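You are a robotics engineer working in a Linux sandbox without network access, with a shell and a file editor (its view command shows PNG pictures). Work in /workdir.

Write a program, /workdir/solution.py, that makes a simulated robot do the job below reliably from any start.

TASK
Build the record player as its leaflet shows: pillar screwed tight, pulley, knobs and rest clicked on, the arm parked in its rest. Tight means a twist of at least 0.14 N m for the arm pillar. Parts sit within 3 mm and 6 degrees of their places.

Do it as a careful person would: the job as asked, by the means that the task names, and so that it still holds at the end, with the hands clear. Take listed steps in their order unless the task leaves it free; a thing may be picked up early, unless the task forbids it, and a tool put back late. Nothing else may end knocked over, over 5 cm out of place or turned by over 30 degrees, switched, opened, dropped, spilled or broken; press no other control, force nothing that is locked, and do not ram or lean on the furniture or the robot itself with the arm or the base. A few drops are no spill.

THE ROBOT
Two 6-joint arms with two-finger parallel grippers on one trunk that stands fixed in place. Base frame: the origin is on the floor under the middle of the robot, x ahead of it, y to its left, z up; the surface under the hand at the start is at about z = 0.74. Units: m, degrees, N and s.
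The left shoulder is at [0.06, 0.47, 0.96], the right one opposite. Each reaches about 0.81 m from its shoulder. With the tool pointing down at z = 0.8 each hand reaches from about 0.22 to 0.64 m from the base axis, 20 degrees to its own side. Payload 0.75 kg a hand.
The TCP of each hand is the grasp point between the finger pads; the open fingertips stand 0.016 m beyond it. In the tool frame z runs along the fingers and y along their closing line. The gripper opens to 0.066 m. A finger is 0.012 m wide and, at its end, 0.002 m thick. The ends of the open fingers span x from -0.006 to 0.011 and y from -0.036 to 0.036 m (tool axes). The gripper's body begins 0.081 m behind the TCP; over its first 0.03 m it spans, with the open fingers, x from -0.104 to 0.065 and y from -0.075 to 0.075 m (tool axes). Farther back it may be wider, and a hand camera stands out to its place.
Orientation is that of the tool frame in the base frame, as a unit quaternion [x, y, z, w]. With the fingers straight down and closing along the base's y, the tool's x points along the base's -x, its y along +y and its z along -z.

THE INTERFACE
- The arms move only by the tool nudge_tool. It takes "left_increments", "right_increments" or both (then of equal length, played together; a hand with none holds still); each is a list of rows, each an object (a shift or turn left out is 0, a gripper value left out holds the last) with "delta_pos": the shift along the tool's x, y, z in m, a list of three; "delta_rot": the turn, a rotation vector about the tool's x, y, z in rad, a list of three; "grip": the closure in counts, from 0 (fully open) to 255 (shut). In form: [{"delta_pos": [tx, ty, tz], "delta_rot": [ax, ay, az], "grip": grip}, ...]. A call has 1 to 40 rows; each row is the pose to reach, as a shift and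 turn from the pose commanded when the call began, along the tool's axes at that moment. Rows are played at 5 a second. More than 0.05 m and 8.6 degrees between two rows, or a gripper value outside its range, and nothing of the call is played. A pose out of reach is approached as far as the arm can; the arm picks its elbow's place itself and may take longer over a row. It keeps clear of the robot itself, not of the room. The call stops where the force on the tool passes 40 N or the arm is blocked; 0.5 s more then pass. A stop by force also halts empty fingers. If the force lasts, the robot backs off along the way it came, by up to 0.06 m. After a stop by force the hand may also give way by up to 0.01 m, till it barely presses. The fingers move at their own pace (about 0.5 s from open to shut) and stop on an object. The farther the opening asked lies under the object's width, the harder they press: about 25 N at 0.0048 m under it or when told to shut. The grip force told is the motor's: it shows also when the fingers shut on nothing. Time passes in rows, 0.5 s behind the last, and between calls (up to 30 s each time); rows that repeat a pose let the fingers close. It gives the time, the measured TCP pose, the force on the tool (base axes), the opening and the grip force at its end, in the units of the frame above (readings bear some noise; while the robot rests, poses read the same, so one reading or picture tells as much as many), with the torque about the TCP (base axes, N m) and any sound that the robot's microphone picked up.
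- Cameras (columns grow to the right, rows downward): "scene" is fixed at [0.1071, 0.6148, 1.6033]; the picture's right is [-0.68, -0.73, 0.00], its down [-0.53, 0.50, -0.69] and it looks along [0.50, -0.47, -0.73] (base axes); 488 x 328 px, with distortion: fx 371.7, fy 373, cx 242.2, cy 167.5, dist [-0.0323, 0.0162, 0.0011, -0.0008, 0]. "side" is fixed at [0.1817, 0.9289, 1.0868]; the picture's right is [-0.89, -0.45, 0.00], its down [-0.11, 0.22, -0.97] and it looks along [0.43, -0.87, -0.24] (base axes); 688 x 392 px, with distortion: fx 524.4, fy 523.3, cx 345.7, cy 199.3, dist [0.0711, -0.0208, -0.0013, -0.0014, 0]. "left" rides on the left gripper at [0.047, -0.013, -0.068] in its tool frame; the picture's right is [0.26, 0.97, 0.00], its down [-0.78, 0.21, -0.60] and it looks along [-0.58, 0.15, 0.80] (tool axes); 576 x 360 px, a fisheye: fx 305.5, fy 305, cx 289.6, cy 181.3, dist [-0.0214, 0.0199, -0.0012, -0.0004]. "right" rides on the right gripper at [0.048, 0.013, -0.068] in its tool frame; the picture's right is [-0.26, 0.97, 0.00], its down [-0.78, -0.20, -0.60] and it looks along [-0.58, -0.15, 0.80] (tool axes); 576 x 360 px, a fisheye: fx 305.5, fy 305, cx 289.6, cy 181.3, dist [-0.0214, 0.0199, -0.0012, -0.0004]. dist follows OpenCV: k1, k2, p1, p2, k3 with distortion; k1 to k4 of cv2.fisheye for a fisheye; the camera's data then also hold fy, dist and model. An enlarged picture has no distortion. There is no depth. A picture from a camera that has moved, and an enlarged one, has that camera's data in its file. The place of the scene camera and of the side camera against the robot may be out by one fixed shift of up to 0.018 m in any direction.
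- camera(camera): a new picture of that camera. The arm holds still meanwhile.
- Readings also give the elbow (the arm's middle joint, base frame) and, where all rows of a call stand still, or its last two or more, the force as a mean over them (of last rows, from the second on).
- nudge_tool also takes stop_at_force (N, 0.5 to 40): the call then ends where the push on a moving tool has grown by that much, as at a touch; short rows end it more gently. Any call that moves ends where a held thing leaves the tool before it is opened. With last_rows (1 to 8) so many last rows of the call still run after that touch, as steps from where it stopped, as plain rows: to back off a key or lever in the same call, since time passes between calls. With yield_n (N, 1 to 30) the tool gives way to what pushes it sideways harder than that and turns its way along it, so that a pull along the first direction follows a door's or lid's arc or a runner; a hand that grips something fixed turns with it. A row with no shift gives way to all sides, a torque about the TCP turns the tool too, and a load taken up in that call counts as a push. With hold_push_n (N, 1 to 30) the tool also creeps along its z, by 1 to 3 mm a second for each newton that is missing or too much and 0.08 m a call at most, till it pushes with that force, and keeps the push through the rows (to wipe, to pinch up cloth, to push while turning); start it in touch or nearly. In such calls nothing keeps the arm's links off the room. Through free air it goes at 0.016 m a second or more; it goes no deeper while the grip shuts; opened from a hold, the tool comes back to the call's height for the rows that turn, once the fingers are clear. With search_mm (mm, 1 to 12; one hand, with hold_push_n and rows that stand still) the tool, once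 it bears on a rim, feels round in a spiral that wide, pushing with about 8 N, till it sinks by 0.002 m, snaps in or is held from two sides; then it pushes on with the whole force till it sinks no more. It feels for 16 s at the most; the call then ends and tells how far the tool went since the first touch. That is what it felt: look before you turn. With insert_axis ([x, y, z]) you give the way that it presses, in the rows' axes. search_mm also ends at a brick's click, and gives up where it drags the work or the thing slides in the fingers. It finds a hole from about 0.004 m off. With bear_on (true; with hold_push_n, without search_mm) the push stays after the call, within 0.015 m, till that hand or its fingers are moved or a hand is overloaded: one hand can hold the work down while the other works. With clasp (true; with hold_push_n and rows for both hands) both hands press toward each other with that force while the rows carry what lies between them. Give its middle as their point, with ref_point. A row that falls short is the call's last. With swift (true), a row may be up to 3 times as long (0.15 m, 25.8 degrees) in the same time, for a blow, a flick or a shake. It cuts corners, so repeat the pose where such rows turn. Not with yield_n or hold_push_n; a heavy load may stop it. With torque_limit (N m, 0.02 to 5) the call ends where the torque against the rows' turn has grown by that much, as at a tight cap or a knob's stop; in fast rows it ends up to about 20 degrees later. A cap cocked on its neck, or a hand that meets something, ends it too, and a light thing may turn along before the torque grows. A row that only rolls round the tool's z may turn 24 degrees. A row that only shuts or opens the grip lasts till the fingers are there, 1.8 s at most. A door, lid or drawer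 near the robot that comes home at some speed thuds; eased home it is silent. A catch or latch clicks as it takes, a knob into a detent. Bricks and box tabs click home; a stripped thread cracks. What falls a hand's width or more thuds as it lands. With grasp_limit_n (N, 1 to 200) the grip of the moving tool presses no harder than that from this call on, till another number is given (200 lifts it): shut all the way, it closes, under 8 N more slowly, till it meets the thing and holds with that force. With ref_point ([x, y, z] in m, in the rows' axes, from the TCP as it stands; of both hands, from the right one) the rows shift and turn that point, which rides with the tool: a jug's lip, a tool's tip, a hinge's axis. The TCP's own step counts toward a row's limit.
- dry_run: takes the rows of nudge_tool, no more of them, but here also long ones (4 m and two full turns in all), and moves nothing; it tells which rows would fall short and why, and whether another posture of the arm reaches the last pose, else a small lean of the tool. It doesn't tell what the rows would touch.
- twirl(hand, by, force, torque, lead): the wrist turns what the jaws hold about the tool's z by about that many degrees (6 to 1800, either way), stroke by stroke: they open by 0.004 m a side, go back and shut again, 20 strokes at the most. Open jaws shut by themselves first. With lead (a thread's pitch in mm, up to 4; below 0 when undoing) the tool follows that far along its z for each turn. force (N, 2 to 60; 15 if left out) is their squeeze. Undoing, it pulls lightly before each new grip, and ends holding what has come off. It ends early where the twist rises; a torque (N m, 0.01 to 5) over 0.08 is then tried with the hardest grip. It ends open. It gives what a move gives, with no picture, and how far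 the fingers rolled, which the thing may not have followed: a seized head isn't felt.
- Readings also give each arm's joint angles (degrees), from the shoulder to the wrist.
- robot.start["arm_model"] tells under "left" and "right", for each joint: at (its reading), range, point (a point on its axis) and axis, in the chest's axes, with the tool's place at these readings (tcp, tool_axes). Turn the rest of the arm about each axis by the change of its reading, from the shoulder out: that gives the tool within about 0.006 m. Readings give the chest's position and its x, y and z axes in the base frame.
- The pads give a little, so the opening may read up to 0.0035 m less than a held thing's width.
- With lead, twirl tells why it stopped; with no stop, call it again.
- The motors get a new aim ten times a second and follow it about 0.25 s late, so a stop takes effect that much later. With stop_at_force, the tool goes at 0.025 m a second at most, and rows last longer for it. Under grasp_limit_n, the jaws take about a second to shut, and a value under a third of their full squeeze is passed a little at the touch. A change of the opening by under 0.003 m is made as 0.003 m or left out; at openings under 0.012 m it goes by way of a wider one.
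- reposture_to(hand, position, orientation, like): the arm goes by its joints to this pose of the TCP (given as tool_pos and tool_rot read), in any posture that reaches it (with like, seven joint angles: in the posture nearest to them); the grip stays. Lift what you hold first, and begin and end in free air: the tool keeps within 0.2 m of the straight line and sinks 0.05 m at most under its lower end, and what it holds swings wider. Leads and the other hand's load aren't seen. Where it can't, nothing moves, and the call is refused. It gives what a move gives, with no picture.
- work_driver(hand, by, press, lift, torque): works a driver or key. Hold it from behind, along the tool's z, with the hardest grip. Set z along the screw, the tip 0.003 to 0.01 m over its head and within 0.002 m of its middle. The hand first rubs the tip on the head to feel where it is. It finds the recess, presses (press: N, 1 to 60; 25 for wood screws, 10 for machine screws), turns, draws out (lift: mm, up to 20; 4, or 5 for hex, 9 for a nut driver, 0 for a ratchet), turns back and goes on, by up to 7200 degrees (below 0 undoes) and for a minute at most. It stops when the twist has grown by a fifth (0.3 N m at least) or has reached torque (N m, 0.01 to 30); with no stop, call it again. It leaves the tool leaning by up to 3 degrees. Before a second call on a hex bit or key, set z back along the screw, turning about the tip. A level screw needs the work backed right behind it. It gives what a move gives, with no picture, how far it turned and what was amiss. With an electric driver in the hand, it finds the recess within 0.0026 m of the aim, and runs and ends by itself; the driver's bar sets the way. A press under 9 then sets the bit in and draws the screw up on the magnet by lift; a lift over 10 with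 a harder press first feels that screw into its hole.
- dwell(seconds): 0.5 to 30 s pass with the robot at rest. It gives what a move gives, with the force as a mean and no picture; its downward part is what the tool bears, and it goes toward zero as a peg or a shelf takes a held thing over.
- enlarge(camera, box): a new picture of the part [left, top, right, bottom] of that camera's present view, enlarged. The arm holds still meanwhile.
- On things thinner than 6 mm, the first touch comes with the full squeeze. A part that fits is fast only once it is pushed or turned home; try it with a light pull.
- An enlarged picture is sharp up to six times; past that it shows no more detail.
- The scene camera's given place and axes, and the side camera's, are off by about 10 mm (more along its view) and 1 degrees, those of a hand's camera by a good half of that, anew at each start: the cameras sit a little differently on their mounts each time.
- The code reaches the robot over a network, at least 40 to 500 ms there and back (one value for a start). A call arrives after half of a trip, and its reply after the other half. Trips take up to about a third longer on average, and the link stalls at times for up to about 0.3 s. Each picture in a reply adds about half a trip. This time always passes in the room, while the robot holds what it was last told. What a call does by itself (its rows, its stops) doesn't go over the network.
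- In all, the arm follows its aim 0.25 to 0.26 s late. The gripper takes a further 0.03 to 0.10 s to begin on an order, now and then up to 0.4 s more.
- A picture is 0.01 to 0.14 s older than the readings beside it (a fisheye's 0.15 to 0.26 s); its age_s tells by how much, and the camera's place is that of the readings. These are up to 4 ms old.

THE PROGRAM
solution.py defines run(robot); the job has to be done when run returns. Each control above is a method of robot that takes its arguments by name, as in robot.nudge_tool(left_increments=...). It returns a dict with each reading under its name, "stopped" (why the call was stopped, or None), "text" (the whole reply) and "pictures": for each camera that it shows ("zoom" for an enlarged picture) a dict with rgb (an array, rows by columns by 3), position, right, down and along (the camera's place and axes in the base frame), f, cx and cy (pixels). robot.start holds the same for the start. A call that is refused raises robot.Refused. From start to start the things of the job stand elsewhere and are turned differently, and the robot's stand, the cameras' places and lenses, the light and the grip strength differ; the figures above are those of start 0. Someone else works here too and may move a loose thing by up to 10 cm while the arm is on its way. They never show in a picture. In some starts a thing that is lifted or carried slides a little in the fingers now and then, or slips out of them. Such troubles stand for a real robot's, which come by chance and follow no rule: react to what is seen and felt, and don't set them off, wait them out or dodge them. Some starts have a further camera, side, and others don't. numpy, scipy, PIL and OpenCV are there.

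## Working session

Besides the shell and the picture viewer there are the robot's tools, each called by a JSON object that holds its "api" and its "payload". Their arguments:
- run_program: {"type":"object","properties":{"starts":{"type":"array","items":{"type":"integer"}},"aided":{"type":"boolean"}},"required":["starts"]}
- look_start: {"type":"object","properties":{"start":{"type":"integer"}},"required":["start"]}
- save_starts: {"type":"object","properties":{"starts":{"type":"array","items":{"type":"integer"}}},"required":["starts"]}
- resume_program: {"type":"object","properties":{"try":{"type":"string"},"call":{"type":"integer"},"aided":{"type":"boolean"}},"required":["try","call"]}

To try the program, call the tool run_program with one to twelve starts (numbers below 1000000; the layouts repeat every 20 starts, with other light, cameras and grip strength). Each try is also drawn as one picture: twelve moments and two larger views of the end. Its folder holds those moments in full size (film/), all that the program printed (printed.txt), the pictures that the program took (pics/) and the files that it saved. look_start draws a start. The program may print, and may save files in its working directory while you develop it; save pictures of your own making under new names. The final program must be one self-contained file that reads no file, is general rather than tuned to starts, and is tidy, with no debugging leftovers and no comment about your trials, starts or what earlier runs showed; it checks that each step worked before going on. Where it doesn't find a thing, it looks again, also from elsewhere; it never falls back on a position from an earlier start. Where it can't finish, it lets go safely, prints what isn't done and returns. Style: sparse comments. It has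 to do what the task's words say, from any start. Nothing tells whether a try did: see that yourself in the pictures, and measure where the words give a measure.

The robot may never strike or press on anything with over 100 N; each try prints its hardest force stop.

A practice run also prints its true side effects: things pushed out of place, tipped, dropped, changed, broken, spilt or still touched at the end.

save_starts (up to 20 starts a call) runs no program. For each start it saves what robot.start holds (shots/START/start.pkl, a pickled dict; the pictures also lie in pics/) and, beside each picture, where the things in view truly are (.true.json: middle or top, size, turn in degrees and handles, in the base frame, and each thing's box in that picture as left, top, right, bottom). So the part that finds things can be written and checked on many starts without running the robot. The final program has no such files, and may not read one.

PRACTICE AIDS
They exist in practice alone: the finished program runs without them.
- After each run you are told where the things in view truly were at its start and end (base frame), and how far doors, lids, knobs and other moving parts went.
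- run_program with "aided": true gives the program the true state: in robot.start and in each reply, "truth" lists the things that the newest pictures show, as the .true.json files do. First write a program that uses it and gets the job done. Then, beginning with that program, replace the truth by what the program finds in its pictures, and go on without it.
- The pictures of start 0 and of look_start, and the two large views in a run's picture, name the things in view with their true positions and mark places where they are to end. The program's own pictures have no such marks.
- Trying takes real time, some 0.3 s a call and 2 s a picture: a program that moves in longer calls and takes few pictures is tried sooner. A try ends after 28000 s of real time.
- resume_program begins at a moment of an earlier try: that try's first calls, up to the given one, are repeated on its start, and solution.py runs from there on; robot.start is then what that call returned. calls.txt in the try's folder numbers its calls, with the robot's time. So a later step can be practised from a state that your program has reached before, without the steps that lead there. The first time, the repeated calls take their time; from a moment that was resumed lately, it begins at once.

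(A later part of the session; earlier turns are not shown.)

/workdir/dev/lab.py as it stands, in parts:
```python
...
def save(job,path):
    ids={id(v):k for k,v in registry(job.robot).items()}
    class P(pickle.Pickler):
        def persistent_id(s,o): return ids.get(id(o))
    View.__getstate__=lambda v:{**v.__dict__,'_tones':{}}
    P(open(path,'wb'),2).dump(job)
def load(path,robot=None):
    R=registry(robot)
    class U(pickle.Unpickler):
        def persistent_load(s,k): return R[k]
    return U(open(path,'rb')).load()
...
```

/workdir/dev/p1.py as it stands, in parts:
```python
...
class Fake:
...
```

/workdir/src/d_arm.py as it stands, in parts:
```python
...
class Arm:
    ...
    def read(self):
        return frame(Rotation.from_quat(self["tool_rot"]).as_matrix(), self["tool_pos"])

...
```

```bash
cd /workdir; cat src/j_hands.py src/k_fit.py
```

```text
class Hands(Bench):
    """Looking at things, taking them and putting them down."""

    def __init__(self, robot):
        readings = dict(robot.start)
        super().__init__([Arm(robot, side, readings) for side in ("left", "right")])
        self.robot, self.active = robot, None

    def nearest_arm(self, point):
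        return min(self.arms, key=lambda arm: norm(arm.shoulder - point))

    def park(self, arm):
        self.go(arm, frame(turn(EZ, -20 * arm.sign) @ DOWN, (0.33, 0.42 * arm.sign, 1.0)))
        self.active = None

    def go(self, arm, pose, opening=None):
        """Travel to a pose over everything on the table, once the other arm is out of the way."""
        if self.active not in (None, arm):
            self.park(self.active)
        self.active = arm
        cloud = OPEN_HAND if arm.load is None else np.vstack([finger_cloud(arm.pinch), body_cloud(arm.pinch), apply(arm.held, arm.load.part.cloud)])
        for _ in range(3):
            stopped = arm.play(route(arm, pose, cloud, self.relief(arm.load), 0.865 if arm.load is None else 0.805), opening)
            if stopped:
                raise Trouble(stopped)
            if max(np.divide(apart(arm.pose, pose), (0.02, 4))) < 1:
                return
            L('  resync',dpose(pose,arm.pose)) #dbg
            arm.command = arm.read()
        raise Trouble("the arm does not get where it is sent")

    def standpoints(self, arm, thing):
        """Two poses that show a thing closely from well apart."""
        relief, point = self.relief(thing), thing.middle
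        poses, _, yaw = viewpoints(arm, point, 0.125 + 1.3 * thing.part.radius)
        rays = unit((poses @ arm.mount)[:, :3, 3] - point)
        lines = point + rays[:, None] * np.arange(0.012, 0.12, 0.004)[:, None]
        hidden = (lines[..., 2] - relief.under(lines, 4 * MM)).min(1) < 0
        cost = arm.strain(poses) + 20 * (rays[:, 2] - 0.85) ** 2 + (yaw / 150) ** 2 + 3 * hidden
        cost[relief.clearance(poses, OPEN_HAND, 0.02) < 0.022] = np.inf
        pairs = cost[:, None] + cost + 12 * np.maximum(0, rays @ rays.T - 0.72) + ((yaw[:, None] - yaw) / 200) ** 2
        if not np.isfinite(pairs.min()):
            raise Trouble(f"the {thing.part.name} is out of reach")
        return sorted(poses[list(np.unravel_index(pairs.argmin(), pairs.shape))], key=lambda pose: apart(pose, arm.pose)[1])

    def screen(self, view, without=None):
        """Let the things near the middle of a picture hide what lies behind them."""
        for shape, pose in self.placed(without)[1:]:
            if view.inside(view.project(apply(pose, shape.corners)), -100).any() and shape is not LEAFLET:
                view.blockers += [(solid, pose, -0.8 * MM) for solid in shape.solids if solid.paint != "green"]
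        return view

    def locate(self, arm, thing, wide=None):
        """Measure a thing's pose from two sides; tell whether it is about where it was expected."""
        part, views = thing.part, []
        for pose in self.standpoints(arm, thing):
            self.go(arm, pose, FULL_OPENING)
            views.append(arm.zoom(thing.middle, part.radius + 0.02))
            if wide is not None:
                wide.append(arm.view(WIDE))
        pose, met = max((track(views, part.shape, guess, part.middle, 0.016, 8) for guess in self.guesses(thing)), key=lambda fit: fit[1])
        L('locate',part.name,'met %.2f'%met,dpose(thing.pose,pose),[show(v,[(part.shape,pose)],part.name) for v in views]) #dbg
        if met > 0.5:
            thing.pose = pose
        return met > 0.5

    def guesses(self, thing):
        return [thing.pose]

    def pick(self, thing, move):
        arm, part, relief = move.arm, thing.part, self.relief(thing)
        approach, wide = move.turn @ move.grasp, min(FULL_OPENING, move.width + 0.03)
        backs = self.grounded(thing, relief) @ approach @ np.array([frame(None, -d * EZ) for d in np.arange(0.032, 0.09, 0.01)])
        k = np.argmax(relief.clearance(backs, np.vstack([finger_cloud(wide), body_cloud(wide)]), 8 * MM) > 0.012)
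        self.go(arm, thing.pose @ approach @ frame(None, -(0.032 + 0.01 * k) * EZ), wide)
        view = arm.zoom(thing.middle, part.radius + 0.008)
        pose, met = track([view], part.shape, thing.pose, part.middle, 0.006, 2)
        L('pregrasp met %.2f'%met,dpose(thing.pose,pose),show(view,[(part.shape,pose)],'pre')) #dbg
        if met < 0.5:
            raise Trouble(f"the {part.name} is no longer there")
        thing.pose = pose
        tool = pose @ approach
        roomy = np.isfinite(relief.crowding(self.grounded(thing, relief) @ approach, move.width + 4 * GAP))
        arm.grip(min(FULL_OPENING, move.width + (4.2 if roomy else 2.4) * GAP))
        arrived = arm.feed(tool, tool[:3, 2], slow=4 * MM, stride=2.5 * MM)
        L('at grasp',arrived,dpose(tool,arm.pose)) #dbg
        if not arrived and arm.miss(tool) @ tool[:3, 2] > 3.5 * MM:
            raise Trouble(f"the fingers do not get round the {part.name}")
        arm.grip(0)
        width = arm.grip(0)
        if abs(width + MM - move.width) > 2.5 * MM:
            raise Trouble(f"the grasp missed the {part.name}")
        astray = arm.miss(tool) @ arm.pose[:3, :3] * (1, 0, 1)
        arm.load, arm.pinch, arm.held = thing, move.width, shifted(inv(move.grasp), astray)
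        self.ensure(arm.bear(shifted(arm.pose, 0.03 * EZ), EZ, 0))
        self.gauge(arm)

    @staticmethod
    def ensure(stopped):
        if stopped:
            raise Trouble(stopped)

    def gauge(self, arm):
        """Measure how the load sits in the fingers."""
        part = arm.load.part
        view = arm.zoom(apply(arm.pose @ arm.held, part.middle), part.radius + 0.008)
        pivot = frame(None, TIP - 4 * MM * EZ)
        best = (None, 0)
        for doubt, degrees in ((0.003, 0), (0.008, 0), (0.008, 12), (0.008, -12), (0.008, 25), (0.008, -25)):
            guess = view.tool @ pivot @ frame(turn(EY, degrees)) @ inv(pivot) @ arm.held
            pose, met = refine([view], part.shape, search(view, part.shape, guess, doubt), (14, 10, 8, 6, 4), (doubt / 3, 4), anchor=guess)
            best = max(best, (pose, met), key=lambda fit: fit[1])
            if best[1] > 0.68:
                break
        L('held met %.2f'%best[1],dpose(view.tool@arm.held,best[0]),'mid',mm(apply(inv(view.tool)@best[0],part.middle)),'w',arm['width'],show(view,[(part.shape,best[0]),(finger_edges(arm.pinch),view.tool)],'held')) #dbg
        if best[1] < 0.45 or arm["width"] < arm.pinch - 4 * MM:
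            raise Trouble(f"the {part.name} has slipped")
        arm.held = inv(view.tool) @ best[0]

    def lay(self, arm, end):
        """Put the load down, by feel."""
        self.go(arm, shifted(end @ inv(arm.held), 0.022 * EZ))
        self.gauge(arm)
        arm.feed(shifted(end @ inv(arm.held), -8 * MM * EZ), -EZ, apply(arm.held, arm.load.part.middle), slow=0.013)
        self.release(arm)

    def release(self, arm):
        """Ease off, open and draw back."""
        arm.relax()
        thing, relief = arm.load, self.relief(arm.load)
        thing.pose = arm.pose @ arm.held
        roomy = np.isfinite(relief.crowding(shifted(arm.pose, 3 * MM * EZ), arm.pinch + 4 * GAP))
        arm.grip(min(FULL_OPENING, arm.pinch + (4.2 if roomy else 2.4) * GAP))
        arm.load = None
        self.withdraw(arm)

    @staticmethod
    def withdraw(arm):
        back = -arm.pose[:3, 2]
        arm.bear(shifted(arm.pose, 0.035 * back), back, 0)
class Fitter(Hands):
    """Putting parts onto the plinth."""

    def peeks(self, arm, tool, target):
        """Two poses near a tool pose from which the camera sees a target past the load."""
        relief = self.relief(arm.load)
        shifts = np.array([(x, y, z) for x, y in grid(0.15, 0.025)[:, :2] for z in (0.012, 0.03, 0.05)])
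        poses = np.array([shifted(tool, shift) for shift in shifts])
        cloud = np.vstack([finger_cloud(arm.pinch), body_cloud(arm.pinch), apply(arm.held, arm.load.part.cloud)])
        cost = arm.strain(poses) + norm(shifts, axis=1) / 0.03 + np.where(relief.clearance(poses, cloud, 0.012) > 0.014, 0, np.inf)
        points = apply(inv(poses[0]), target[None]) - ((shifts - shifts[0]) @ tool[:3, :3])[:, None]
        seen = arm.lens.inside(arm.lens.pixel(apply(inv(arm.mount), points)), 25)
        for solid, place in [(s, np.eye(4)) for s in finger_solids(arm.pinch)] + [(s, arm.held) for s in arm.load.part.shape.solids]:
            seen &= ~solid.hides(apply(inv(place), arm.mount[:3, 3]), apply(inv(place), points).reshape(-1, 3), 1.5 * MM).reshape(seen.shape)
        rays = unit((poses @ arm.mount)[:, :3, 3] - target.mean(0))
        lines = target.mean(0) + rays[:, None] * np.arange(0.016, 0.1, 0.004)[:, None]
        cost += 12 * (1 - seen.mean(1)) + 6 * ((lines[..., 2] - relief.under(lines)).min(1) < 0)
        pairs = cost[:, None] + cost + np.maximum(0, 22 - np.degrees(np.arccos(np.clip(rays @ rays.T, -1, 1)))) / 3
        if not np.isfinite(pairs.min()):
            raise Trouble("the place cannot be seen")
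        return sorted(poses[list(np.unravel_index(pairs.argmin(), pairs.shape))], key=lambda pose: -apart(pose, tool)[0])

    def aim(self, arm, seat):
        """Measure the host from near where the hand will work, and the load once more; gives the host's pose."""
        part = arm.load.part
        host = self.host(part)
        mouth = seat[:3, 3] - part.way * part.depth
        target = apply(host, mouth + 5 * MM * np.vstack([np.eye(3), -np.eye(3)]))
        close, wide = [], []
        for pose in self.peeks(arm, host @ frame(seat[:3, :3], mouth) @ inv(arm.held), target):
            self.go(arm, pose)
            close.append(arm.zoom(target.mean(0), 0.032))
            wide.append(arm.view(WIDE))
            for view in (close[-1], wide[-1]):
                view.blockers += [(solid, view.tool @ arm.held, 1.5 * MM) for solid in part.shape.solids]
        self.gauge(arm)
        self.refit_plinth(wide)
        host = self.host(part)
        shape = self.built() if part.host is None else part.host.shape
        near = shape.around(mouth, 0.03)
        pose, met = track(close, near, host, mouth, 0.005, 0.15 if part.host is None else 1)
        L('aim met %.2f'%met,mm(apply(pose,mouth)-apply(host,mouth)),dpose(host,pose),[show(v,[(near,pose)],'aim') for v in close]) #dbg
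        if met < 0.4:
            raise Trouble(f"the place for the {part.name} does not show")
        return pose

    def refit_plinth(self, views, without=None):
        shape = self.built(without)
        pose = refine(views, shape, self.plinth, (8, 6, 4, 3, 2), (0.002, 0.5))[0]
        met = np.mean([refine([view], shape, pose, (3, 2), (0.3 * MM, 0.1))[1] for view in views])
        L('plinth met %.2f'%met,dpose(self.plinth,pose),[show(v,[(shape,pose)],'plinth') for v in views[:1]]) #dbg
        if met > 0.45:
            self.place_plinth(pose)
        return met > 0.45

    def enter(self, arm, home, way, depth, lead_in=3 * MM):
        """Bring the load's mouth over its pin and feel it on."""
        mouth, across = arm.held[:3, 3], swing(EZ, way * np.sign(way[2] + 1e-9))
        self.go(arm, shifted(home, -way * (depth + 0.016) + 0.004 * EZ))
        for x, y in ((0, 0), (1, 0), (-0.5, 0.87), (-0.5, -0.87)):
            line = shifted(home, across @ (x, y, 0) * 1.3 * MM)
            arm.feed(shifted(line, -way * (depth - lead_in - MM)), way, mouth, slow=lead_in + 6 * MM)
            self.where(arm,home,way,'  fed') #dbg
            for force in (2, 4):
                left = arm.miss(line, mouth) @ way
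                if left > depth - lead_in:
                    self.ensure(arm.bear(shifted(line, -way * (left - MM)), way, force, mouth, stir=1.2 * MM))
                    self.where(arm,home,way,'  stirred') #dbg
            miss = arm.miss(home, mouth)
            if miss @ way < depth - lead_in and norm(np.cross(miss, way)) < 3 * MM:
                return
            self.ensure(arm.bear(shifted(line, -way * (depth + 0.01)), -way, 0, mouth))
        raise Trouble(f"the {arm.load.part.name} does not go onto its place")

    def push_home(self, arm, home, way):
        """Push harder and harder till the load clicks or is home."""
        part, mouth = arm.load.part, arm.held[:3, 3]
        arm.heard = ""
        for force in (3, 6, 9, 13, 17, 21, 25):
            for _ in range(12):
                left = arm.miss(home, mouth) @ way
                self.ensure(arm.bear(shifted(arm.pose, way * np.clip(left, 0, 3 * MM)), way, force, mouth))
                self.where(arm,home,way,'  push %d'%force) #dbg
                if left - arm.miss(home, mouth) @ way < MM or "snap" in arm.heard:
                    break
            if "snap" in arm.heard or (force > 8 and not part.clicks and arm.miss(home, mouth) @ way < 1.5 * MM):
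                return True
        return False

    def where(self,a,home,way,tag): #dbg
        m=a.miss(home,a.held[:3,3]); L(tag,'left',mm(m@way),'side',mm(m-way*(m@way)),'ang %.1f'%apart(home,a.pose)[1],'F',a['force'],'T',a['torque'],'w',a['width'],a.heard,self.robot.n) #dbg

    def strokes(self, arm, axis, tools):
        """For each tool pose on the pillar: how far it can be turned back, and forward, about an axis."""
        angles = np.arange(-330, 331, 10)
        turned = (axis @ np.array([frame(turn(EZ, -a)) for a in angles]) @ inv(axis)) @ tools[:, None]
        free = (arm.strain(turned) < 0.9) & np.isfinite(self.relief(arm.load).crowding(turned, arm.pinch + 3 * GAP))
        roll = arm.joints(turned)[0][..., 5]
        free[:, 34:] &= np.abs(np.diff(roll[:, 33:])) < 40
        free[:, :33] &= np.abs(np.diff(roll[:, :34])) < 40
        return 10 * np.cumprod(free[:, 32::-1], 1).sum(1) * free[:, 33], 10 * np.cumprod(free[:, 34:], 1).sum(1)

    def twist(self, arm, axis, degrees, pace, limit):
        """Turn the held pillar on about its axis, following the thread; tell whether the twist rose to the limit."""
        start, mouth = arm.pose, arm.held[:3, 3]
        poses = [axis @ frame(turn(EZ, -a), -a / 360 * LEAD * EZ) @ inv(axis) @ start for a in np.arange(pace, degrees + 1e-6, pace)]
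        commands = [arm.bearing(pose, 0 * EZ, -2 * axis[:3, 2], mouth) for pose in poses]
        stopped = arm.play(commands + commands[-1:], torque_limit=limit)
        L('  twist',degrees,stopped,'by',np.degrees(rotvec(arm.pose[:3,:3]@start[:3,:3].T))[2].round(1),'z',mm(apply(inv(axis)@arm.pose,mouth)),'T',arm['torque'],'F',arm['force'],'w',arm['width'],arm.heard,self.robot.n) #dbg
        return stopped

    def screw(self, arm, axis):
        part = arm.load.part
        for _ in range(40):
            forward = self.strokes(arm, axis, arm.pose[None])[1][0]
            if forward and self.twist(arm, axis, forward, 8, 0.2):
                return
            height = apply(inv(axis) @ arm.pose, arm.held[:3, 3])[2]
            tools = (axis @ frame(None, max(height, 0) * EZ) @ part.spins[::2, None] @ part.grasps).reshape(-1, 4, 4)
            tools = tools[(tools[:, 2, 2] < -0.85) & np.isfinite(arm.strain(tools))]
            forward = self.strokes(arm, axis, tools)[1]
            tool = tools[(forward * (1 + 2 * (-1 - tools[:, 2, 2]))).argmax()]
            arm.relax()
            arm.grip(arm.pinch + 4 * GAP)
            arm.play([arm.as_read(shifted(M, 0.012 * axis[:3, 2])) for M in [arm.pose] + [arm.true(M) for M in arm.sweep(arm.read(), arm.as_read(tool))]])
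            arm.feed(tool, -axis[:3, 2])
            arm.grip(0)
            arm.grip(0)
            arm.held = inv(arm.pose) @ axis @ frame(None, max(height, 0) * EZ)

    def inspect(self, arm, thing, seat):
        """Look at a part that should be in its seat; gives how far off it is, in m and degrees."""
        wide = []
        thing.seat = None
        if not self.locate(arm, thing, wide):
            return np.inf, np.inf
        self.refit_plinth(wide)
        found = inv(self.host(thing.part)) @ thing.pose
        thing.seat = inv(self.plinth) @ thing.pose
        error = min((apart(found, seat @ spun) for spun in thing.part.spins), key=lambda e: e[1])
        error = error[0], (angle(found[:3, 2], seat[:3, 2]) if len(thing.part.spins) > 2 else error[1])
        L('SEAT',thing.part.name,mm(found[:3,3]),mm(found[:3,3]-seat[:3,3]),'%.1f deg'%error[1]) #dbg
        return error

    def fit(self, thing, seat):
        part = thing.part
        for _ in range(6):
            self.locate(self.nearest_arm(thing.middle), thing)
            move = self.plan(thing, self.host(part) @ seat)
            if move.arm is not self.active:
                self.locate(move.arm, thing)
                move = self.plan(thing, self.host(part) @ seat)
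            self.pick(thing, move)
            if move.final:
                break
            if part is TONE_ARM and move.end[2, 3] > PLATE:
                self.mount(move.arm, inv(self.plinth) @ move.end)
            else:
                self.lay(move.arm, move.end)
            checkpoint(self,'staged') #dbg
        checkpoint(self,'picked') #dbg
        self.mount(move.arm, inv(self.host(part)) @ move.end)
        self.inspect(move.arm, thing, seat)
        checkpoint(self,'done') #dbg

    def mount(self, arm, seat):
        part = arm.load.part
        host = self.aim(arm, seat)
        home, way = host @ seat @ inv(arm.held), host[:3, :3] @ part.way
        self.enter(arm, home, way, part.depth, 1.5 * MM if part is PILLAR else 3 * MM)
        checkpoint(self,'entered') #dbg
        if part is PILLAR:
            self.screw(arm, host @ seat)
            checkpoint(self,'tight') #dbg
        else:
            self.push_home(arm, home, way)
        self.release(arm)
```

```bash
cd /workdir; cat dev/dv.py dev/lab.py dev/exp.py dev/p1.py dev/tx.py solution.py mont.py
```

```text
import glob,pickle,json,time,sys,os
for f in sorted(glob.glob('/workdir/src/[a-y]_*.py')): exec(compile(open(f).read(),f,'exec'))
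np.set_printoptions(precision=3,suppress=True,linewidth=170)
def shots(run):
    S=pickle.load(open(f'/workdir/runs/{run}/shots.pkl','rb'))
    for s in S:
        s['v']=View(s['p']); h=s['h']; r=s['r']
        if h in('left','right'): s['tool']=frame(Rotation.from_quat(r[h+'_tool_rot']).as_matrix(),r[h+'_tool_pos'])
    return S
def loadview(png):
    p=json.load(open(png[:-4]+'.json')); p['rgb']=cv2.imread(png)[:,:,::-1].copy(); return View(p)
def draw(view,items,scale=1,text=None):
    im=cv2.resize(view.rgb,None,fx=scale,fy=scale,interpolation=cv2.INTER_CUBIC) if scale!=1 else view.rgb.copy()
    im=np.ascontiguousarray(im)
    for (shape,pose),col in zip(items,[(255,0,255),(0,255,255),(255,255,0),(0,0,255)]*9):
        k,P,uv,n=visible_edges(view,shape,pose)
        for u in (uv+0.5)*scale-0.5: cv2.circle(im,tuple(int(x) for x in np.round(u*8)),8,col,-1,cv2.LINE_AA,3)
    if text: cv2.putText(im,text,(4,16),0,0.5,(255,255,0),1,cv2.LINE_AA)
    return im
def sheet(ims,cols=3,scale=1,out='/workdir/pics/m.png'):
    if scale!=1: ims=[cv2.resize(i,None,fx=scale,fy=scale,interpolation=cv2.INTER_AREA) for i in ims]
    h=max(i.shape[0] for i in ims);w=max(i.shape[1] for i in ims);rows=(len(ims)+cols-1)//cols
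    M=np.zeros((rows*h,cols*w,3),np.uint8)
    for k,i in enumerate(ims): M[k//cols*h:k//cols*h+i.shape[0],k%cols*w:k%cols*w+i.shape[1]]=i if i.ndim==3 else i[...,None]
    cv2.imwrite(out,M[:,:,::-1])
def sfit(view,shape,pose,reaches=(40,28,20,14,9,6,4,3,2,2),sig=(0.02,0.1)):
    lam=np.diag([1/sig[0]**2]*3+[1/sig[1]**2]*3)
    for reach in reaches:
        part=[]
        for v in group(view):
            k,P,uv,n=visible_edges(v,shape,pose)
            if len(k): part.append((*find_edges(v,uv,n,reach),edge_jacobian(v,pose,P,uv,n)))
        if not part: return pose,0
        d,w,J=[np.concatenate(x) for x in zip(*part)]; x=np.zeros(6)
        for _ in range(5):
            r=d-J@x; W=w/(1+(r/(reach*0.35))**2)**2/(reach*0.35)**2
            x=np.linalg.solve(J.T@(J*W[:,None])+lam,J.T@(W*d))
        pose=step(pose,x)
    return pose,float(np.mean(w*np.exp(-(d-J@x)**2/2)))
def group(v): return v if isinstance(v,(list,tuple)) else [v]
def bundle(build,par,free,views,poses,reaches=(6,4,3,3,2,2,2),sig=0.7):
    """joint fit of shape parameters and one pose for each view"""
    par=dict(par); poses=list(poses)
    for reach in reaches:
        shape=build(par); alt=[build({**par,k:par[k]+1e-3}) for k in free]; rows=[]
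        for g,M in zip(views,poses):
            part=[]
            for v in group(g):
                k,P,uv,n=visible_edges(v,shape,M)
                if not len(k): continue
                d,w=find_edges(v,uv,n,reach); J=edge_jacobian(v,M,P,uv,n)
                eye=apply(inv(M),v.pose[:3,3])
                Js=np.stack([(J[:,:3]*(a.edges(eye)[0][k]-P)).sum(1)/1e-3 for a in alt],1)
                part.append((J,Js,d,w))
            rows.append([np.concatenate(x) for x in zip(*part)])
        xs=[np.zeros(6) for _ in views]; y=np.zeros(len(free))
        for _ in range(4):
            H=np.eye(len(free))/sig**2; g=np.zeros(len(free)); keep=[]
            for (J,Js,d,w),x in zip(rows,xs):
                r=d-J@x-Js@y; W=w/(1+(r/(reach*0.4))**2)**2/(reach*0.4)**2
                A=inv(J.T@(J*W[:,None])+np.diag([1/0.01**2]*3+[1/0.05**2]*3)); B=J.T@(Js*W[:,None]); a=J.T@(W*d)
                H+=Js.T@(Js*W[:,None])-B.T@A@B; g+=Js.T@(W*d)-B.T@A@a; keep.append((A,B,a))
            y=np.linalg.solve(H,g); xs=[A@(a-B@y) for A,B,a in keep]
        for k,dy in zip(free,y): par[k]+=dy
        poses=[step(M,x) for M,x in zip(poses,xs)]
    sd=np.sqrt(np.diag(inv(H)))
    print(' '.join(f'{k}={par[k]:.2f}({s:.2f})' for k,s in zip(free,sd)))
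    return par,poses

def msfit(view,shape,M0,n=12,sp=0.006,sr=2,seed=0,**kw):
    rng=np.random.default_rng(seed); best=(M0,-1)
    for i in range(n):
        M=M0 if i==0 else step(M0,np.r_[rng.normal(size=3)*sp,np.radians(rng.normal(size=3)*sr)])
        r=sfit(view,shape,M,**kw)
        if r[1]>best[1]: best=r
    return best
exec(open('/workdir/dev/dv.py').read())
import io,traceback
G=globals()
def truth(robot,r=None):
    o={}
    for t in (r or robot.start).get('truth',[]): o.setdefault(t['name'],[]).append(t)
    return o
def pack(v):
    d={k:x for k,x in v.__dict__.items() if k not in('_tones','blockers','rgb')}; d['jpg']=cv2.imencode('.png',v.rgb)[1]; return d
def unpack(d):
    v=View.__new__(View); v.__dict__.update(d); v.rgb=cv2.imdecode(d['jpg'],1); v._tones={}
    v.blockers=[(s,v.tool,0.5*MM) for s in finger_solids(v.width)] if 'tool' in d else []; return v
def layout(i):
    seen={}
    for f in glob.glob(f'/workdir/shots/{i%20}/pics/*.true.json'):
        for t in json.load(open(f))['things']: seen[(t['name'],tuple(t['centre']))]=t
    return list(seen.values())
def start_no():
    try: return int(os.getcwd().split('start')[-1].split('_')[0])
    except Exception: return None
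LOG=[None]
def L(*a):
    if LOG[0] is None: LOG[0]=open('log.txt','a')
    print(*a,file=LOG[0],flush=True)
class Spy:
    def __init__(s,robot,n=0): s.robot,s.n,s.start,s.Refused,s.truth,s.t=robot,n,robot.start,robot.Refused,{},0
    def __getattr__(s,name):
        def f(**kw):
            try: r=getattr(s.robot,name)(**kw)
            except s.Refused as e: L('   REFUSED',name,e); raise
            s.n+=1; s.t=r.get('t',s.t); s.last=r
            s.truth.update(truth(None,r))
            opt={k:(len(v) if 'increments' in k else v) for k,v in kw.items()}
            open('texts.txt','a').write(f'--- {s.n} {name} {opt}\n{r.get("text")}\n')
            return r
        return f
def registry(robot):
    R={k:v for k,v in G.items() if isinstance(v,(type,Part,Shape)) and (not isinstance(v,type) or v.__module__==Part.__module__)}
    R.update({k+'.shape':v.shape for k,v in G.items() if isinstance(v,Part)}); R['robot']=robot; return R
def save(job,path):
    ids={id(v):k for k,v in registry(job.robot).items()}
    class P(pickle.Pickler):
        def persistent_id(s,o): return ids.get(id(o))
    View.__getstate__=lambda v:{**v.__dict__,'_tones':{}}
    P(open(path,'wb'),2).dump(job)
def load(path,robot=None):
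    R=registry(robot)
    class U(pickle.Unpickler):
        def persistent_load(s,k): return R[k]
    return U(open(path,'rb')).load()
def checkpoint(job,tag):
    save(job,f'ck_{job.robot.n}.pkl'); L(f'== CK {tag} call {job.robot.n} t {job.robot.t:.0f} cpu {time.process_time():.0f}')
PICS=[]
def show(view,items,text=''):
    k=len(glob.glob('v_*.jpg')); im=draw(view,items,1,f'{k} {text}'); cv2.imwrite('v_%03d.jpg'%k,im[:,:,::-1],[1,88]); return k
def mm(x): return np.round(np.asarray(x)*1000,1)
def dpose(A,B):
    x=offset(A,B); return f'{mm(x[:3])} {np.round(np.degrees(x[3:]),1)}'
exec(open('/workdir/dev/p1.py').read().split("if __name__")[0])
class Seeded(Fitter):
    def calibrate(s):
        seed(s,start_no()); s.fresh=set(map(id,s.things))
        for t in s.things: t.fresh=True
        for a in s.arms: s.active=None; s.park(a)
        plinths=[s.plinth]; S=[]; seats={}
        for a in s.arms:
            V=[]
            for k,(wy,wt,d) in enumerate([(0,20,0.33),(-60,30,0.27),(-120,10,0.3),(60,30,0.27),(120,10,0.3),(0,0,0.26)]):
                P,tilt,yaw=viewpoints(a,plinths[0][:3,3],d)
                cost=a.strain(P)*3+((yaw-wy)/30)**2+((tilt-wt)/20)**2+np.where(s.relief().clearance(P,OPEN_HAND,0.03)>0.04,0,np.inf)
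                if not np.isfinite(cost.min()): continue
                s.go(a,P[cost.argmin()],FULL_OPENING); v=a.view(WIDE); V.append(v)
                if k==0: a.seat_error,met=fit_fingers(a,V); seats[a]=a.seat_error; a.place(v)
                M,met=fit_plinth(v,plinths[0],0.06 if k<2 else 0.03); L(a.side,k,'met %.2f'%met)
                if met>0.58:
                    if not S: plinths=[M]
                    S.append((a,v,inv(v.pose)@M,0)); plinths=solve_offsets(S,plinths,seats)
            seats[a],met=fit_fingers(a,V); plinths=solve_offsets(S,plinths,seats)
        s.plinth=plinths[0]; s.board=shifted(s.board,(0,0,s.plinth[2,3]-PLATE)); L('plinth',dpose(np.eye(4),s.plinth))
    def guesses(s,t):
        M=t.pose; c=t.middle; p=t.part
        if not t.fresh: return [M]
        t.fresh=False
        if p is REST: Rs=[turn(EZ,h)@M[:3,:3]@turn(EZ,r) for h in range(0,360,20) for r in(0,90)]
        elif p is WEIGHT: Rs=[turn(EZ,h)@M[:3,:3] for h in(0,90)]
        elif p is TONE_ARM: Rs=[turn(EZ,h)@turn(EZ,heading(M[:3,0]+M[:3,2]*(abs(M[2,0])>0.7)))@R for h in(0,90,180,270) for R in ((ON_FLANK,ON_FLANK.T) if abs(M[2,2])<0.7 else (turn(EX,7),))]
        elif p is HEAD: Rs=[turn(EZ,h)@M[:3,:3] for h in(0,90,180,270)]
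        elif M[2,2]<0.7: Rs=[turn(EZ,h)@M[:3,:3] for h in range(0,360,20)]
        else: return [M]
        return [frame(R,c-R@p.middle) for R in Rs]
    def find(s,part): return [t for t in s.things if t.part is part and t.seat is None][0]
def resume(robot,run,n):
    spy=Spy(robot,n); j=load(f'/workdir/runs/{run}/ck_{n}.pkl',spy)
    R=j.arms[0].readings; old=[a.read() for a in j.arms]; R.update(spy.dwell(seconds=0.5))
    for o,a in zip(old,j.arms): L('resync',dpose(o,a.read())); a.command=a.read()@inv(o)@a.command
    return spy,j
def guarded(f):
    try: f()
    except Exception: L(traceback.format_exc()[-700:])
exec(open('/workdir/dev/lab.py').read())
NAMES={'motor pulley':PULLEY,'idler wheel':IDLER,'control knob':KNOB,'turntable platter':PLATTER,'arm pillar':PILLAR,'arm rest':REST,'tone arm':TONE_ARM,'balance weight':WEIGHT,'pickup head':HEAD}
class Fake:
    def __init__(s): s.start=pickle.load(open('/workdir/shots/0/start.pkl','rb'))
def seed(b,n):
    b.things=[]; b.board=None
    for t in layout(n):
        if t['name']=='player plinth': b.plinth=frame(turn(EZ,t['yaw']),(*t['centre'][:2],PLATE))
        if t['name']=='green work board': b.board=frame(turn(EZ,t['yaw']),(*t['centre'][:2],BOARD_TOP))
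        if t['name'] in NAMES:
            p=NAMES[t['name']]; R=turn(EZ,t['yaw'])@turn(EY if p is TONE_ARM and t['tilt']>45 else EX,t['tilt'])
            b.things.append(Thing(p,frame(R,t['centre']-R@p.middle)))
    if b.board is None: b.board=frame(turn(EZ,-90),(*([t for t in b.things if t.part is WEIGHT][0].middle[:2]+(-0.03,0.35)),BOARD_TOP))
def bench():
    r=Fake(); R=dict(r.start); return Bench([Arm(r,k,R) for k in('left','right')])
if __name__=='__main__':
    b=bench(); print([(p.name,len(p.grasps)) for p in PARTS]); out=[]
    def L(*a): out.append(' '.join(map(str,a[2:])))
    for n in map(int,sys.argv[1:]):
        seed(b,n); print('---',n)
        for part,seat in STEPS:
            t=[t for t in b.things if t.part is part and t.seat is None][0]; out.clear(); t0=time.process_time()
            try:
                for i in range(5):
                    m=b.plan(t,b.host(part)@seat); t.pose=m.end
                    if m.final: break
            except Trouble as e: out.append(str(e))
            t.pose=b.host(part)@seat; t.seat=inv(b.plinth)@t.pose; print(part.name,'%.0fs'%(time.process_time()-t0),' | '.join(out))
import sys,re
run,a,b=sys.argv[1],int(sys.argv[2]),int(sys.argv[3]); side=sys.argv[4] if len(sys.argv)>4 else None
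for blk in open(f'/workdir/runs/{run}/texts.txt').read().split('--- ')[1:]:
    ls=blk.strip().split('\n'); n=int(ls[0].split()[0])
    if not a<=n<=b: continue
    s=side or ('right' if 'right' in ls[0] else 'left'); d={l.split(':')[0]:l.split(':',1)[1].strip() for l in ls[1:] if ':' in l}
    extra=[l for l in ls[1:] if not re.match(r'(left_|right_|chest|t:|truth|(left|right) joints allow)',l)]
    print(re.sub(r"_increments|'|nudge_tool",'',ls[0])[:60],d.get('t'),*[d.get(s+'_'+k,'') for k in('tool_pos','joint angles','force','width')],' '.join(extra)[:200])
exec(open('/workdir/dev/exp.py').read())
def run(robot):
    j=Seeded(Spy(robot)); j.calibrate(); checkpoint(j,'cal')
    def f():
        for part,seat in STEPS[5:]: j.fit(j.find(part),seat)
    guarded(f)
import sys
from PIL import Image, ImageDraw
def mont(files,out,cols=3,scale=1.0):
    ims=[Image.open(f).convert('RGB') for f in files]
    w=int(max(i.size[0] for i in ims)*scale);h=int(max(i.size[1] for i in ims)*scale)
    rows=(len(ims)+cols-1)//cols
    M=Image.new('RGB',(cols*w,rows*h))
    for i,(im,f) in enumerate(zip(ims,files)):
        if scale!=1: im=im.resize((int(im.size[0]*scale),int(im.size[1]*scale)),Image.LANCZOS)
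        ImageDraw.Draw(im).text((2,2),f.split('/')[-1][:-4],fill=(255,255,0))
        M.paste(im,((i%cols)*w,(i//cols)*h))
    M.save(out)
if __name__=='__main__':
    mont(sys.argv[3:],'/workdir/pics/m.png',int(sys.argv[1]),float(sys.argv[2]))
```

```bash
cd /workdir; python mont.py 2 1.0 runs/018_start10/v_00[4567].jpg; python dev/tx.py 018_start6 41 47; echo; sed -n 1,200p runs/018_start9/log.txt | grep -v "^     feed" | cut -c1-220
```

```text
41  {right: 1} 99.2 [0.5892, -0.0394, 0.7779] [39.9, 60.0, 0.0, 53.4, -5.2, 30.7, 6.2] [-5.5, -3.6, 0.6] 0.0389 
42  {right: 1} 100.3 [0.5885, -0.0361, 0.7767] [40.2, 60.5, 0.0, 52.5, -5.3, 31.1, 6.5] [-4.7, -4.3, 1.8] 0.0389 
43  {right: 1} 101.3 [0.5901, -0.0362, 0.7743] [40.2, 61.3, 0.0, 51.4, -5.8, 31.9, 6.7] [-3.9, -3.7, 1.7] 0.0389 
44  {right: 1} 102.6 [0.5902, -0.0362, 0.7743] [40.2, 61.3, 0.0, 51.4, -5.8, 31.8, 6.5] [-2.1, -1.6, 0.6] 0.0241 
45  {right: 1} 103.6 [0.5902, -0.0362, 0.7742] [40.2, 61.3, 0.0, 51.3, -5.8, 31.8, 6.5] [-1.3, -1.0, 0.0] 0.0241 

left 0 met 0.81
left 1 met 0.79
left 2 met 0.81
left 3 met 0.80
left 4 met 0.76
left 5 met 0.80
right 0 met 0.81
right 1 met 0.80
right 2 met 0.81
right 3 met 0.79
right 4 met 0.79
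right 5 met 0.84
plinth [437.4  66.2 792.3] [-0.1 -1.4 -3.6]
== CK cal call 27 t 68 cpu 10
locate pillar met 0.74 [-4.4 -5.9  3.2] [ 0.2  0.2 -0. ] [0, 1]
plan pillar right stage [0.25 0.   0.74] z0 cost 0.4 0.6 3.4 w22 tilt 23 23
pregrasp met 0.75 [-1.1 -0.  -1.4] [-0.2  0.2  0. ] 2
at grasp True [ 0.9 -0.3 -0.5] [ 0.  -1.6  0. ]
held met 0.70 [ 0.2 -0.4  0.1] [-2.8  0.5 -0. ] mid [ 2.4 -0.3 17.9] w 0.0205 3
held met 0.78 [ 0.1 -0.2  0.1] [ 0.1 -0.3 -0. ] mid [ 2.6 -0.4 17.7] w 0.0205 4
== CK staged call 59 t 120 cpu 11
locate pillar met 0.84 [-1.1 -0.5 -1.4] [ 0.8  0.9 -0. ] [5, 6]
plan pillar left goal cost 0.1 1.2 0.0 w22 tilt 15 14
pregrasp met 0.83 [ 0.4 -1.5  0.4] [-0.8 -0.3  0. ] 7
at grasp True [0.4 1.2 0.2] [-0.4  0.4 -0.2]
held met 0.70 [ 0.4 -0.   0.1] [ 0.1  0.8 -0. ] mid [-2.1  0.6 16.9] w 0.0205 8
== CK picked call 77 t 154 cpu 11
held met 0.72 [-0.1 -0.2 -0.2] [-0.2 -0.1  0. ] mid [-2.3  0.5 17. ] w 0.0205 9
plinth met 0.82 [-0.   0.5 -0.8] [ 0.  -0.   0.1] [10]
aim met 0.68 [-0.2  0.  -0.6] [-0.2  0.  -0.6] [-0. -0. -0.] [11, 12]
  fed left 6.1 side [ 0.2 -0.1  0. ] ang 0.3 F [ 1.3 -0.5  0.4] T [ 0.07  0.02 -0.04] w 0.0205  92
== CK entered call 92 t 170 cpu 12
  twist 10 None by -7.4 z [-2.1 -1.  13.8] T [-0.07 -0.03  0.01] F [-6.8  4.3 -0.8] w 0.0205  93
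  twist 310 None by 56.4 z [ 1.4  1.  12.8] T [-0.07 -0.09  0.06] F [-5.6  3.6  0.2] w 0.0194  100
  twist 310 None by 56.3 z [ 2.3 -0.4 11.8] T [0.3  0.06 0.04] F [ 0.3 -1.7  0.3] w 0.0205  109
  twist 310 None by 56.5 z [ 0.7 -0.6 10.9] T [ 0.07 -0.07  0.06] F [-1.7  0.1 -1. ] w 0.0208  118
  twist 310 stopped in row 24 (left hand): the torque grew by the amount asked; the commanded pose is now the measured one by 177.3 z [ 1.6  1.3 10.2] T [-0.01 -0.01 -0.23] F [ 1.6 -1.4  2.5] w 0.0192  127
== CK tight call 127 t 262 cpu 13
locate pillar met 0.77 [ 1.   1.9 -7.6] [ 0.3 -1.1 -0. ] [13, 14]
plinth met 0.70 [-0.6  0.8  0.8] [0.  0.1 0.4] [15]
SEAT pillar [80.2 55.   1.2] [-0.1  0.   1.2] 0.8 deg
== CK done call 136 t 275 cpu 14
locate arm rest met 0.78 [12.3  0.8 47.6] [-108.9  -97.8   40. ] [16, 17]
Traceback (most recent call last):
  File "<string>", line 40, in guarded
  File "solution.py", line 5, in f
    for part,seat in STEPS[5:]: j.fit(j.find(part),seat)
                                ~~~~~^^^^^^^^^^^^^^^^^^^
  File "/workdir/src/k_fit.py", line 149, in fit
    move = self.plan(thing, self.host(part) @ seat)
  File "/workdir/src/h_bench.py", line 121, in plan
    raise Trouble(f"no way to take the {part.name}")
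<run_path>.Trouble: no way to take the arm rest
```

View /workdir/pics/m.png

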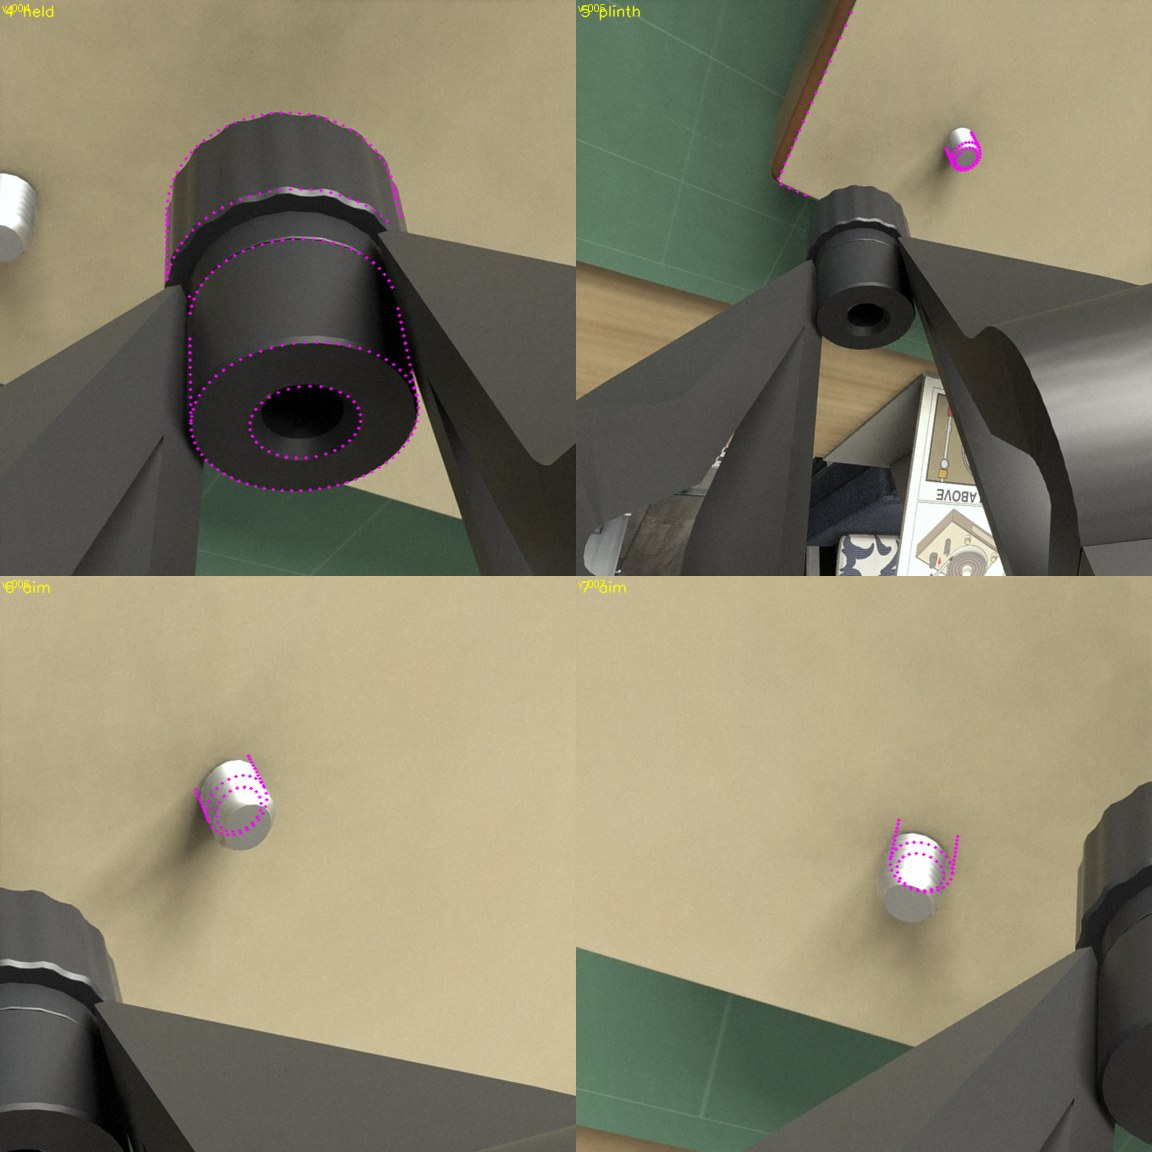

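```bash
cd /workdir; ls runs/018_start6 runs/018_start6/film | head -40; python mont.py 3 0.7 runs/018_start6/v_002.jpg runs/018_start9/v_016.jpg runs/018_start9/v_017.jpg $(ls runs/018_start18/v_*.jpg | tail -3);  grep -v "^     feed" runs/018_start18/log.txt | cut -c1-200 | sed -n 13,32p
```

```text
runs/018_start6:
calls.txt
ck_28.pkl
film
film.png
log.txt
pics
printed.txt
solution.py
texts.txt
v_000.jpg
v_001.jpg
v_002.jpg

runs/018_start6/film:
00_0s.png
01_5s.png
02_24s.png
03_34s.png
04_45s.png
05_50s.png
06_66s.png
07_72s.png
08_85s.png
09_91s.png
10_101s.png
11_104s.png
plinth [498.5 -57.  792.9] [ -0.3   0.2 -91.4]
== CK cal call 27 t 68 cpu 12
locate pillar met 0.72 [ 7.1 -0.   0.7] [-0.3  0.4  0. ] [0, 1]
plan pillar right goal cost 0.0 0.2 0.0 w22 tilt 8 7
locate pillar met 0.71 [-0.1 -0.8 -0.8] [-0.6 -0.5  0. ] [2, 3]
plan pillar right goal cost 0.0 0.2 0.0 w22 tilt 8 7
pregrasp met 0.74 [-0.1  0.1 -0.8] [ 0.4  0.5 -0. ] 4
at grasp True [-1.1  1.1 -0.3] [-0.2 -1.3  0. ]
held met 0.67 [ 0.2 -0.3 -0.1] [-1.1 -0.9 -0. ] mid [ 2.5  0.1 18.2] w 0.021 5
== CK picked call 50 t 115 cpu 13
held met 0.70 [ 0.  -0.1 -0.1] [-0.6  0.   0. ] mid [ 2.5  0.  18.3] w 0.021 6
plinth met 0.67 [-0.1 -0.8 -1.1] [-0.2 -0.  -0.1] [7]
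aim met 0.42 [ 0.1  0.3 -7.4] [-0.3  0.2 -7.4] [-0.  0. -0.] [8, 9]
  fed left 10.0 side [-0.7  0.   0. ] ang 0.2 F [3.4 1.6 6.7] T [-0.19  0.19 -0.01] w 0.021  64
  stirred left 9.8 side [ 0.   0.5 -0. ] ang 0.4 F [-1.7 -0.2  1.1] T [ 0.03 -0.12 -0.01] w 0.021  65
  stirred left 9.7 side [ 0.3  0.7 -0. ] ang 0.1 F [1.7 2.  7.2] T [-0.1   0.21  0.01] w 0.021  66
  fed left 16.3 side [-1.7 -1.1  0. ] ang 0.8 F [-1.7  0.2  6.1] T [-0.02  0.07 -0.02] w 0.021  72
  stirred left 16.4 side [ 0.4 -0.9 -0. ] ang 0.2 F [-2.2 -0.4  4.2] T [0.02 0.   0.  ] w 0.021  73
  stirred left 16.1 side [ 1.9 -3.5 -0. ] ang 0.7 F [-1.3  0.5  3.8] T [ 0.   -0.06 -0.03] w 0.021  74
  fed left 16.1 side [ 0.2 -0.8 -0. ] ang 0.1 F [ 0.3 -0.4  7.5] T [-0.18  0.21  0.01] w 0.021  79
```

View /workdir/pics/m.png

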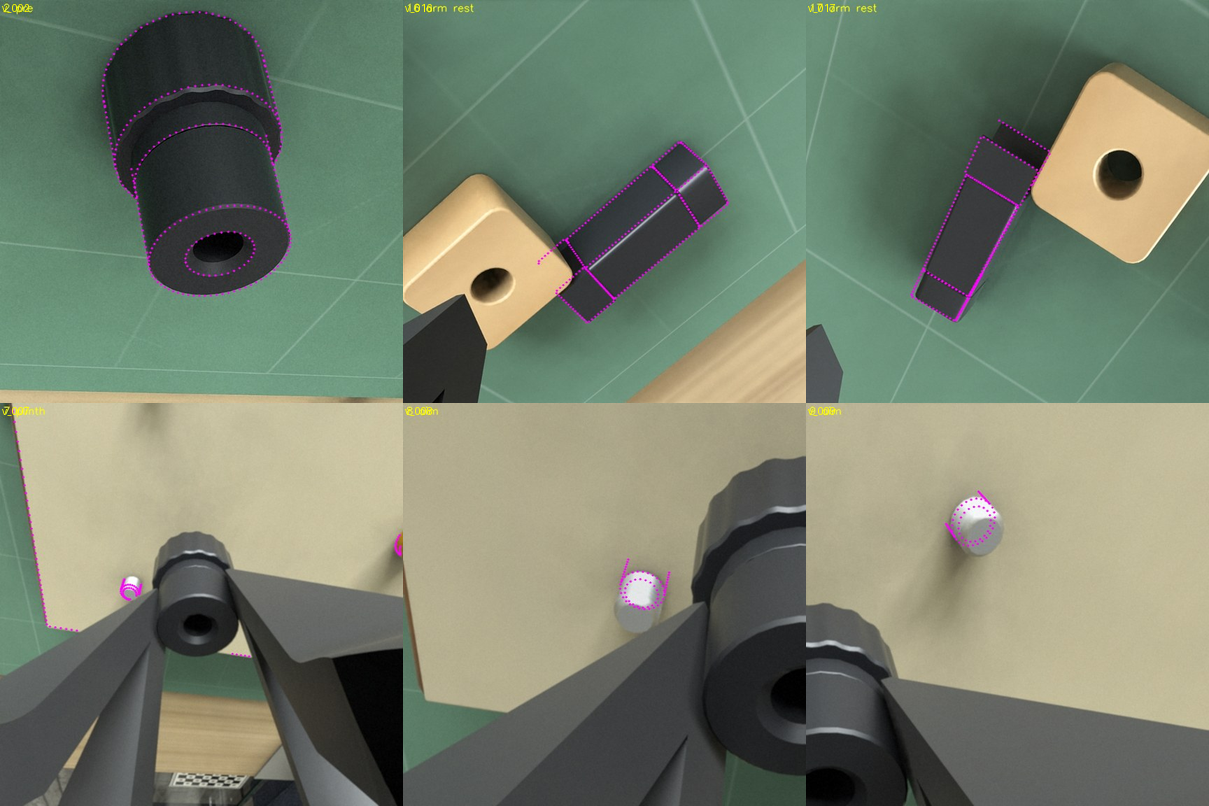

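```bash
cd /workdir; cat > /tmp/a.py <<'E'
exec(open('/workdir/dev/exp.py').read())
j=load('/workdir/runs/018_start9/ck_136.pkl',Fake())
for t in j.things: print(t.part.name,t.middle)
print(j.board,j.plinth)
E
python /tmp/a.py; python -c "
from PIL import Image
im=Image.open('/workdir/runs/018_start6/film.png');print(im.size)
w,h=im.size; im.crop((0,int(h*0.55),w,h)).save('/workdir/pics/m.png')"
```

```text
idler wheel [0.562 0.489 0.755]
platter [0.605 0.329 0.77 ]
tone arm [ 0.456 -0.296  0.76 ]
balance weight [ 0.588 -0.282  0.762]
pickup head [ 0.453 -0.119  0.759]
pulley [0.475 0.409 0.757]
pillar [0.519 0.118 0.811]
arm rest [ 0.654 -0.17   0.757]
knob [0.434 0.455 0.758]
knob [0.486 0.491 0.758]
[[ 0.017  1.     0.     0.553]
 [-1.     0.017  0.     0.068]
 [ 0.     0.     1.     0.75 ]
 [ 0.     0.     0.     1.   ]] [[ 0.998  0.053 -0.024  0.437]
 [-0.053  0.999  0.002  0.068]
 [ 0.024 -0.001  1.     0.792]
 [ 0.     0.     0.     1.   ]]
(1280, 1000)
```

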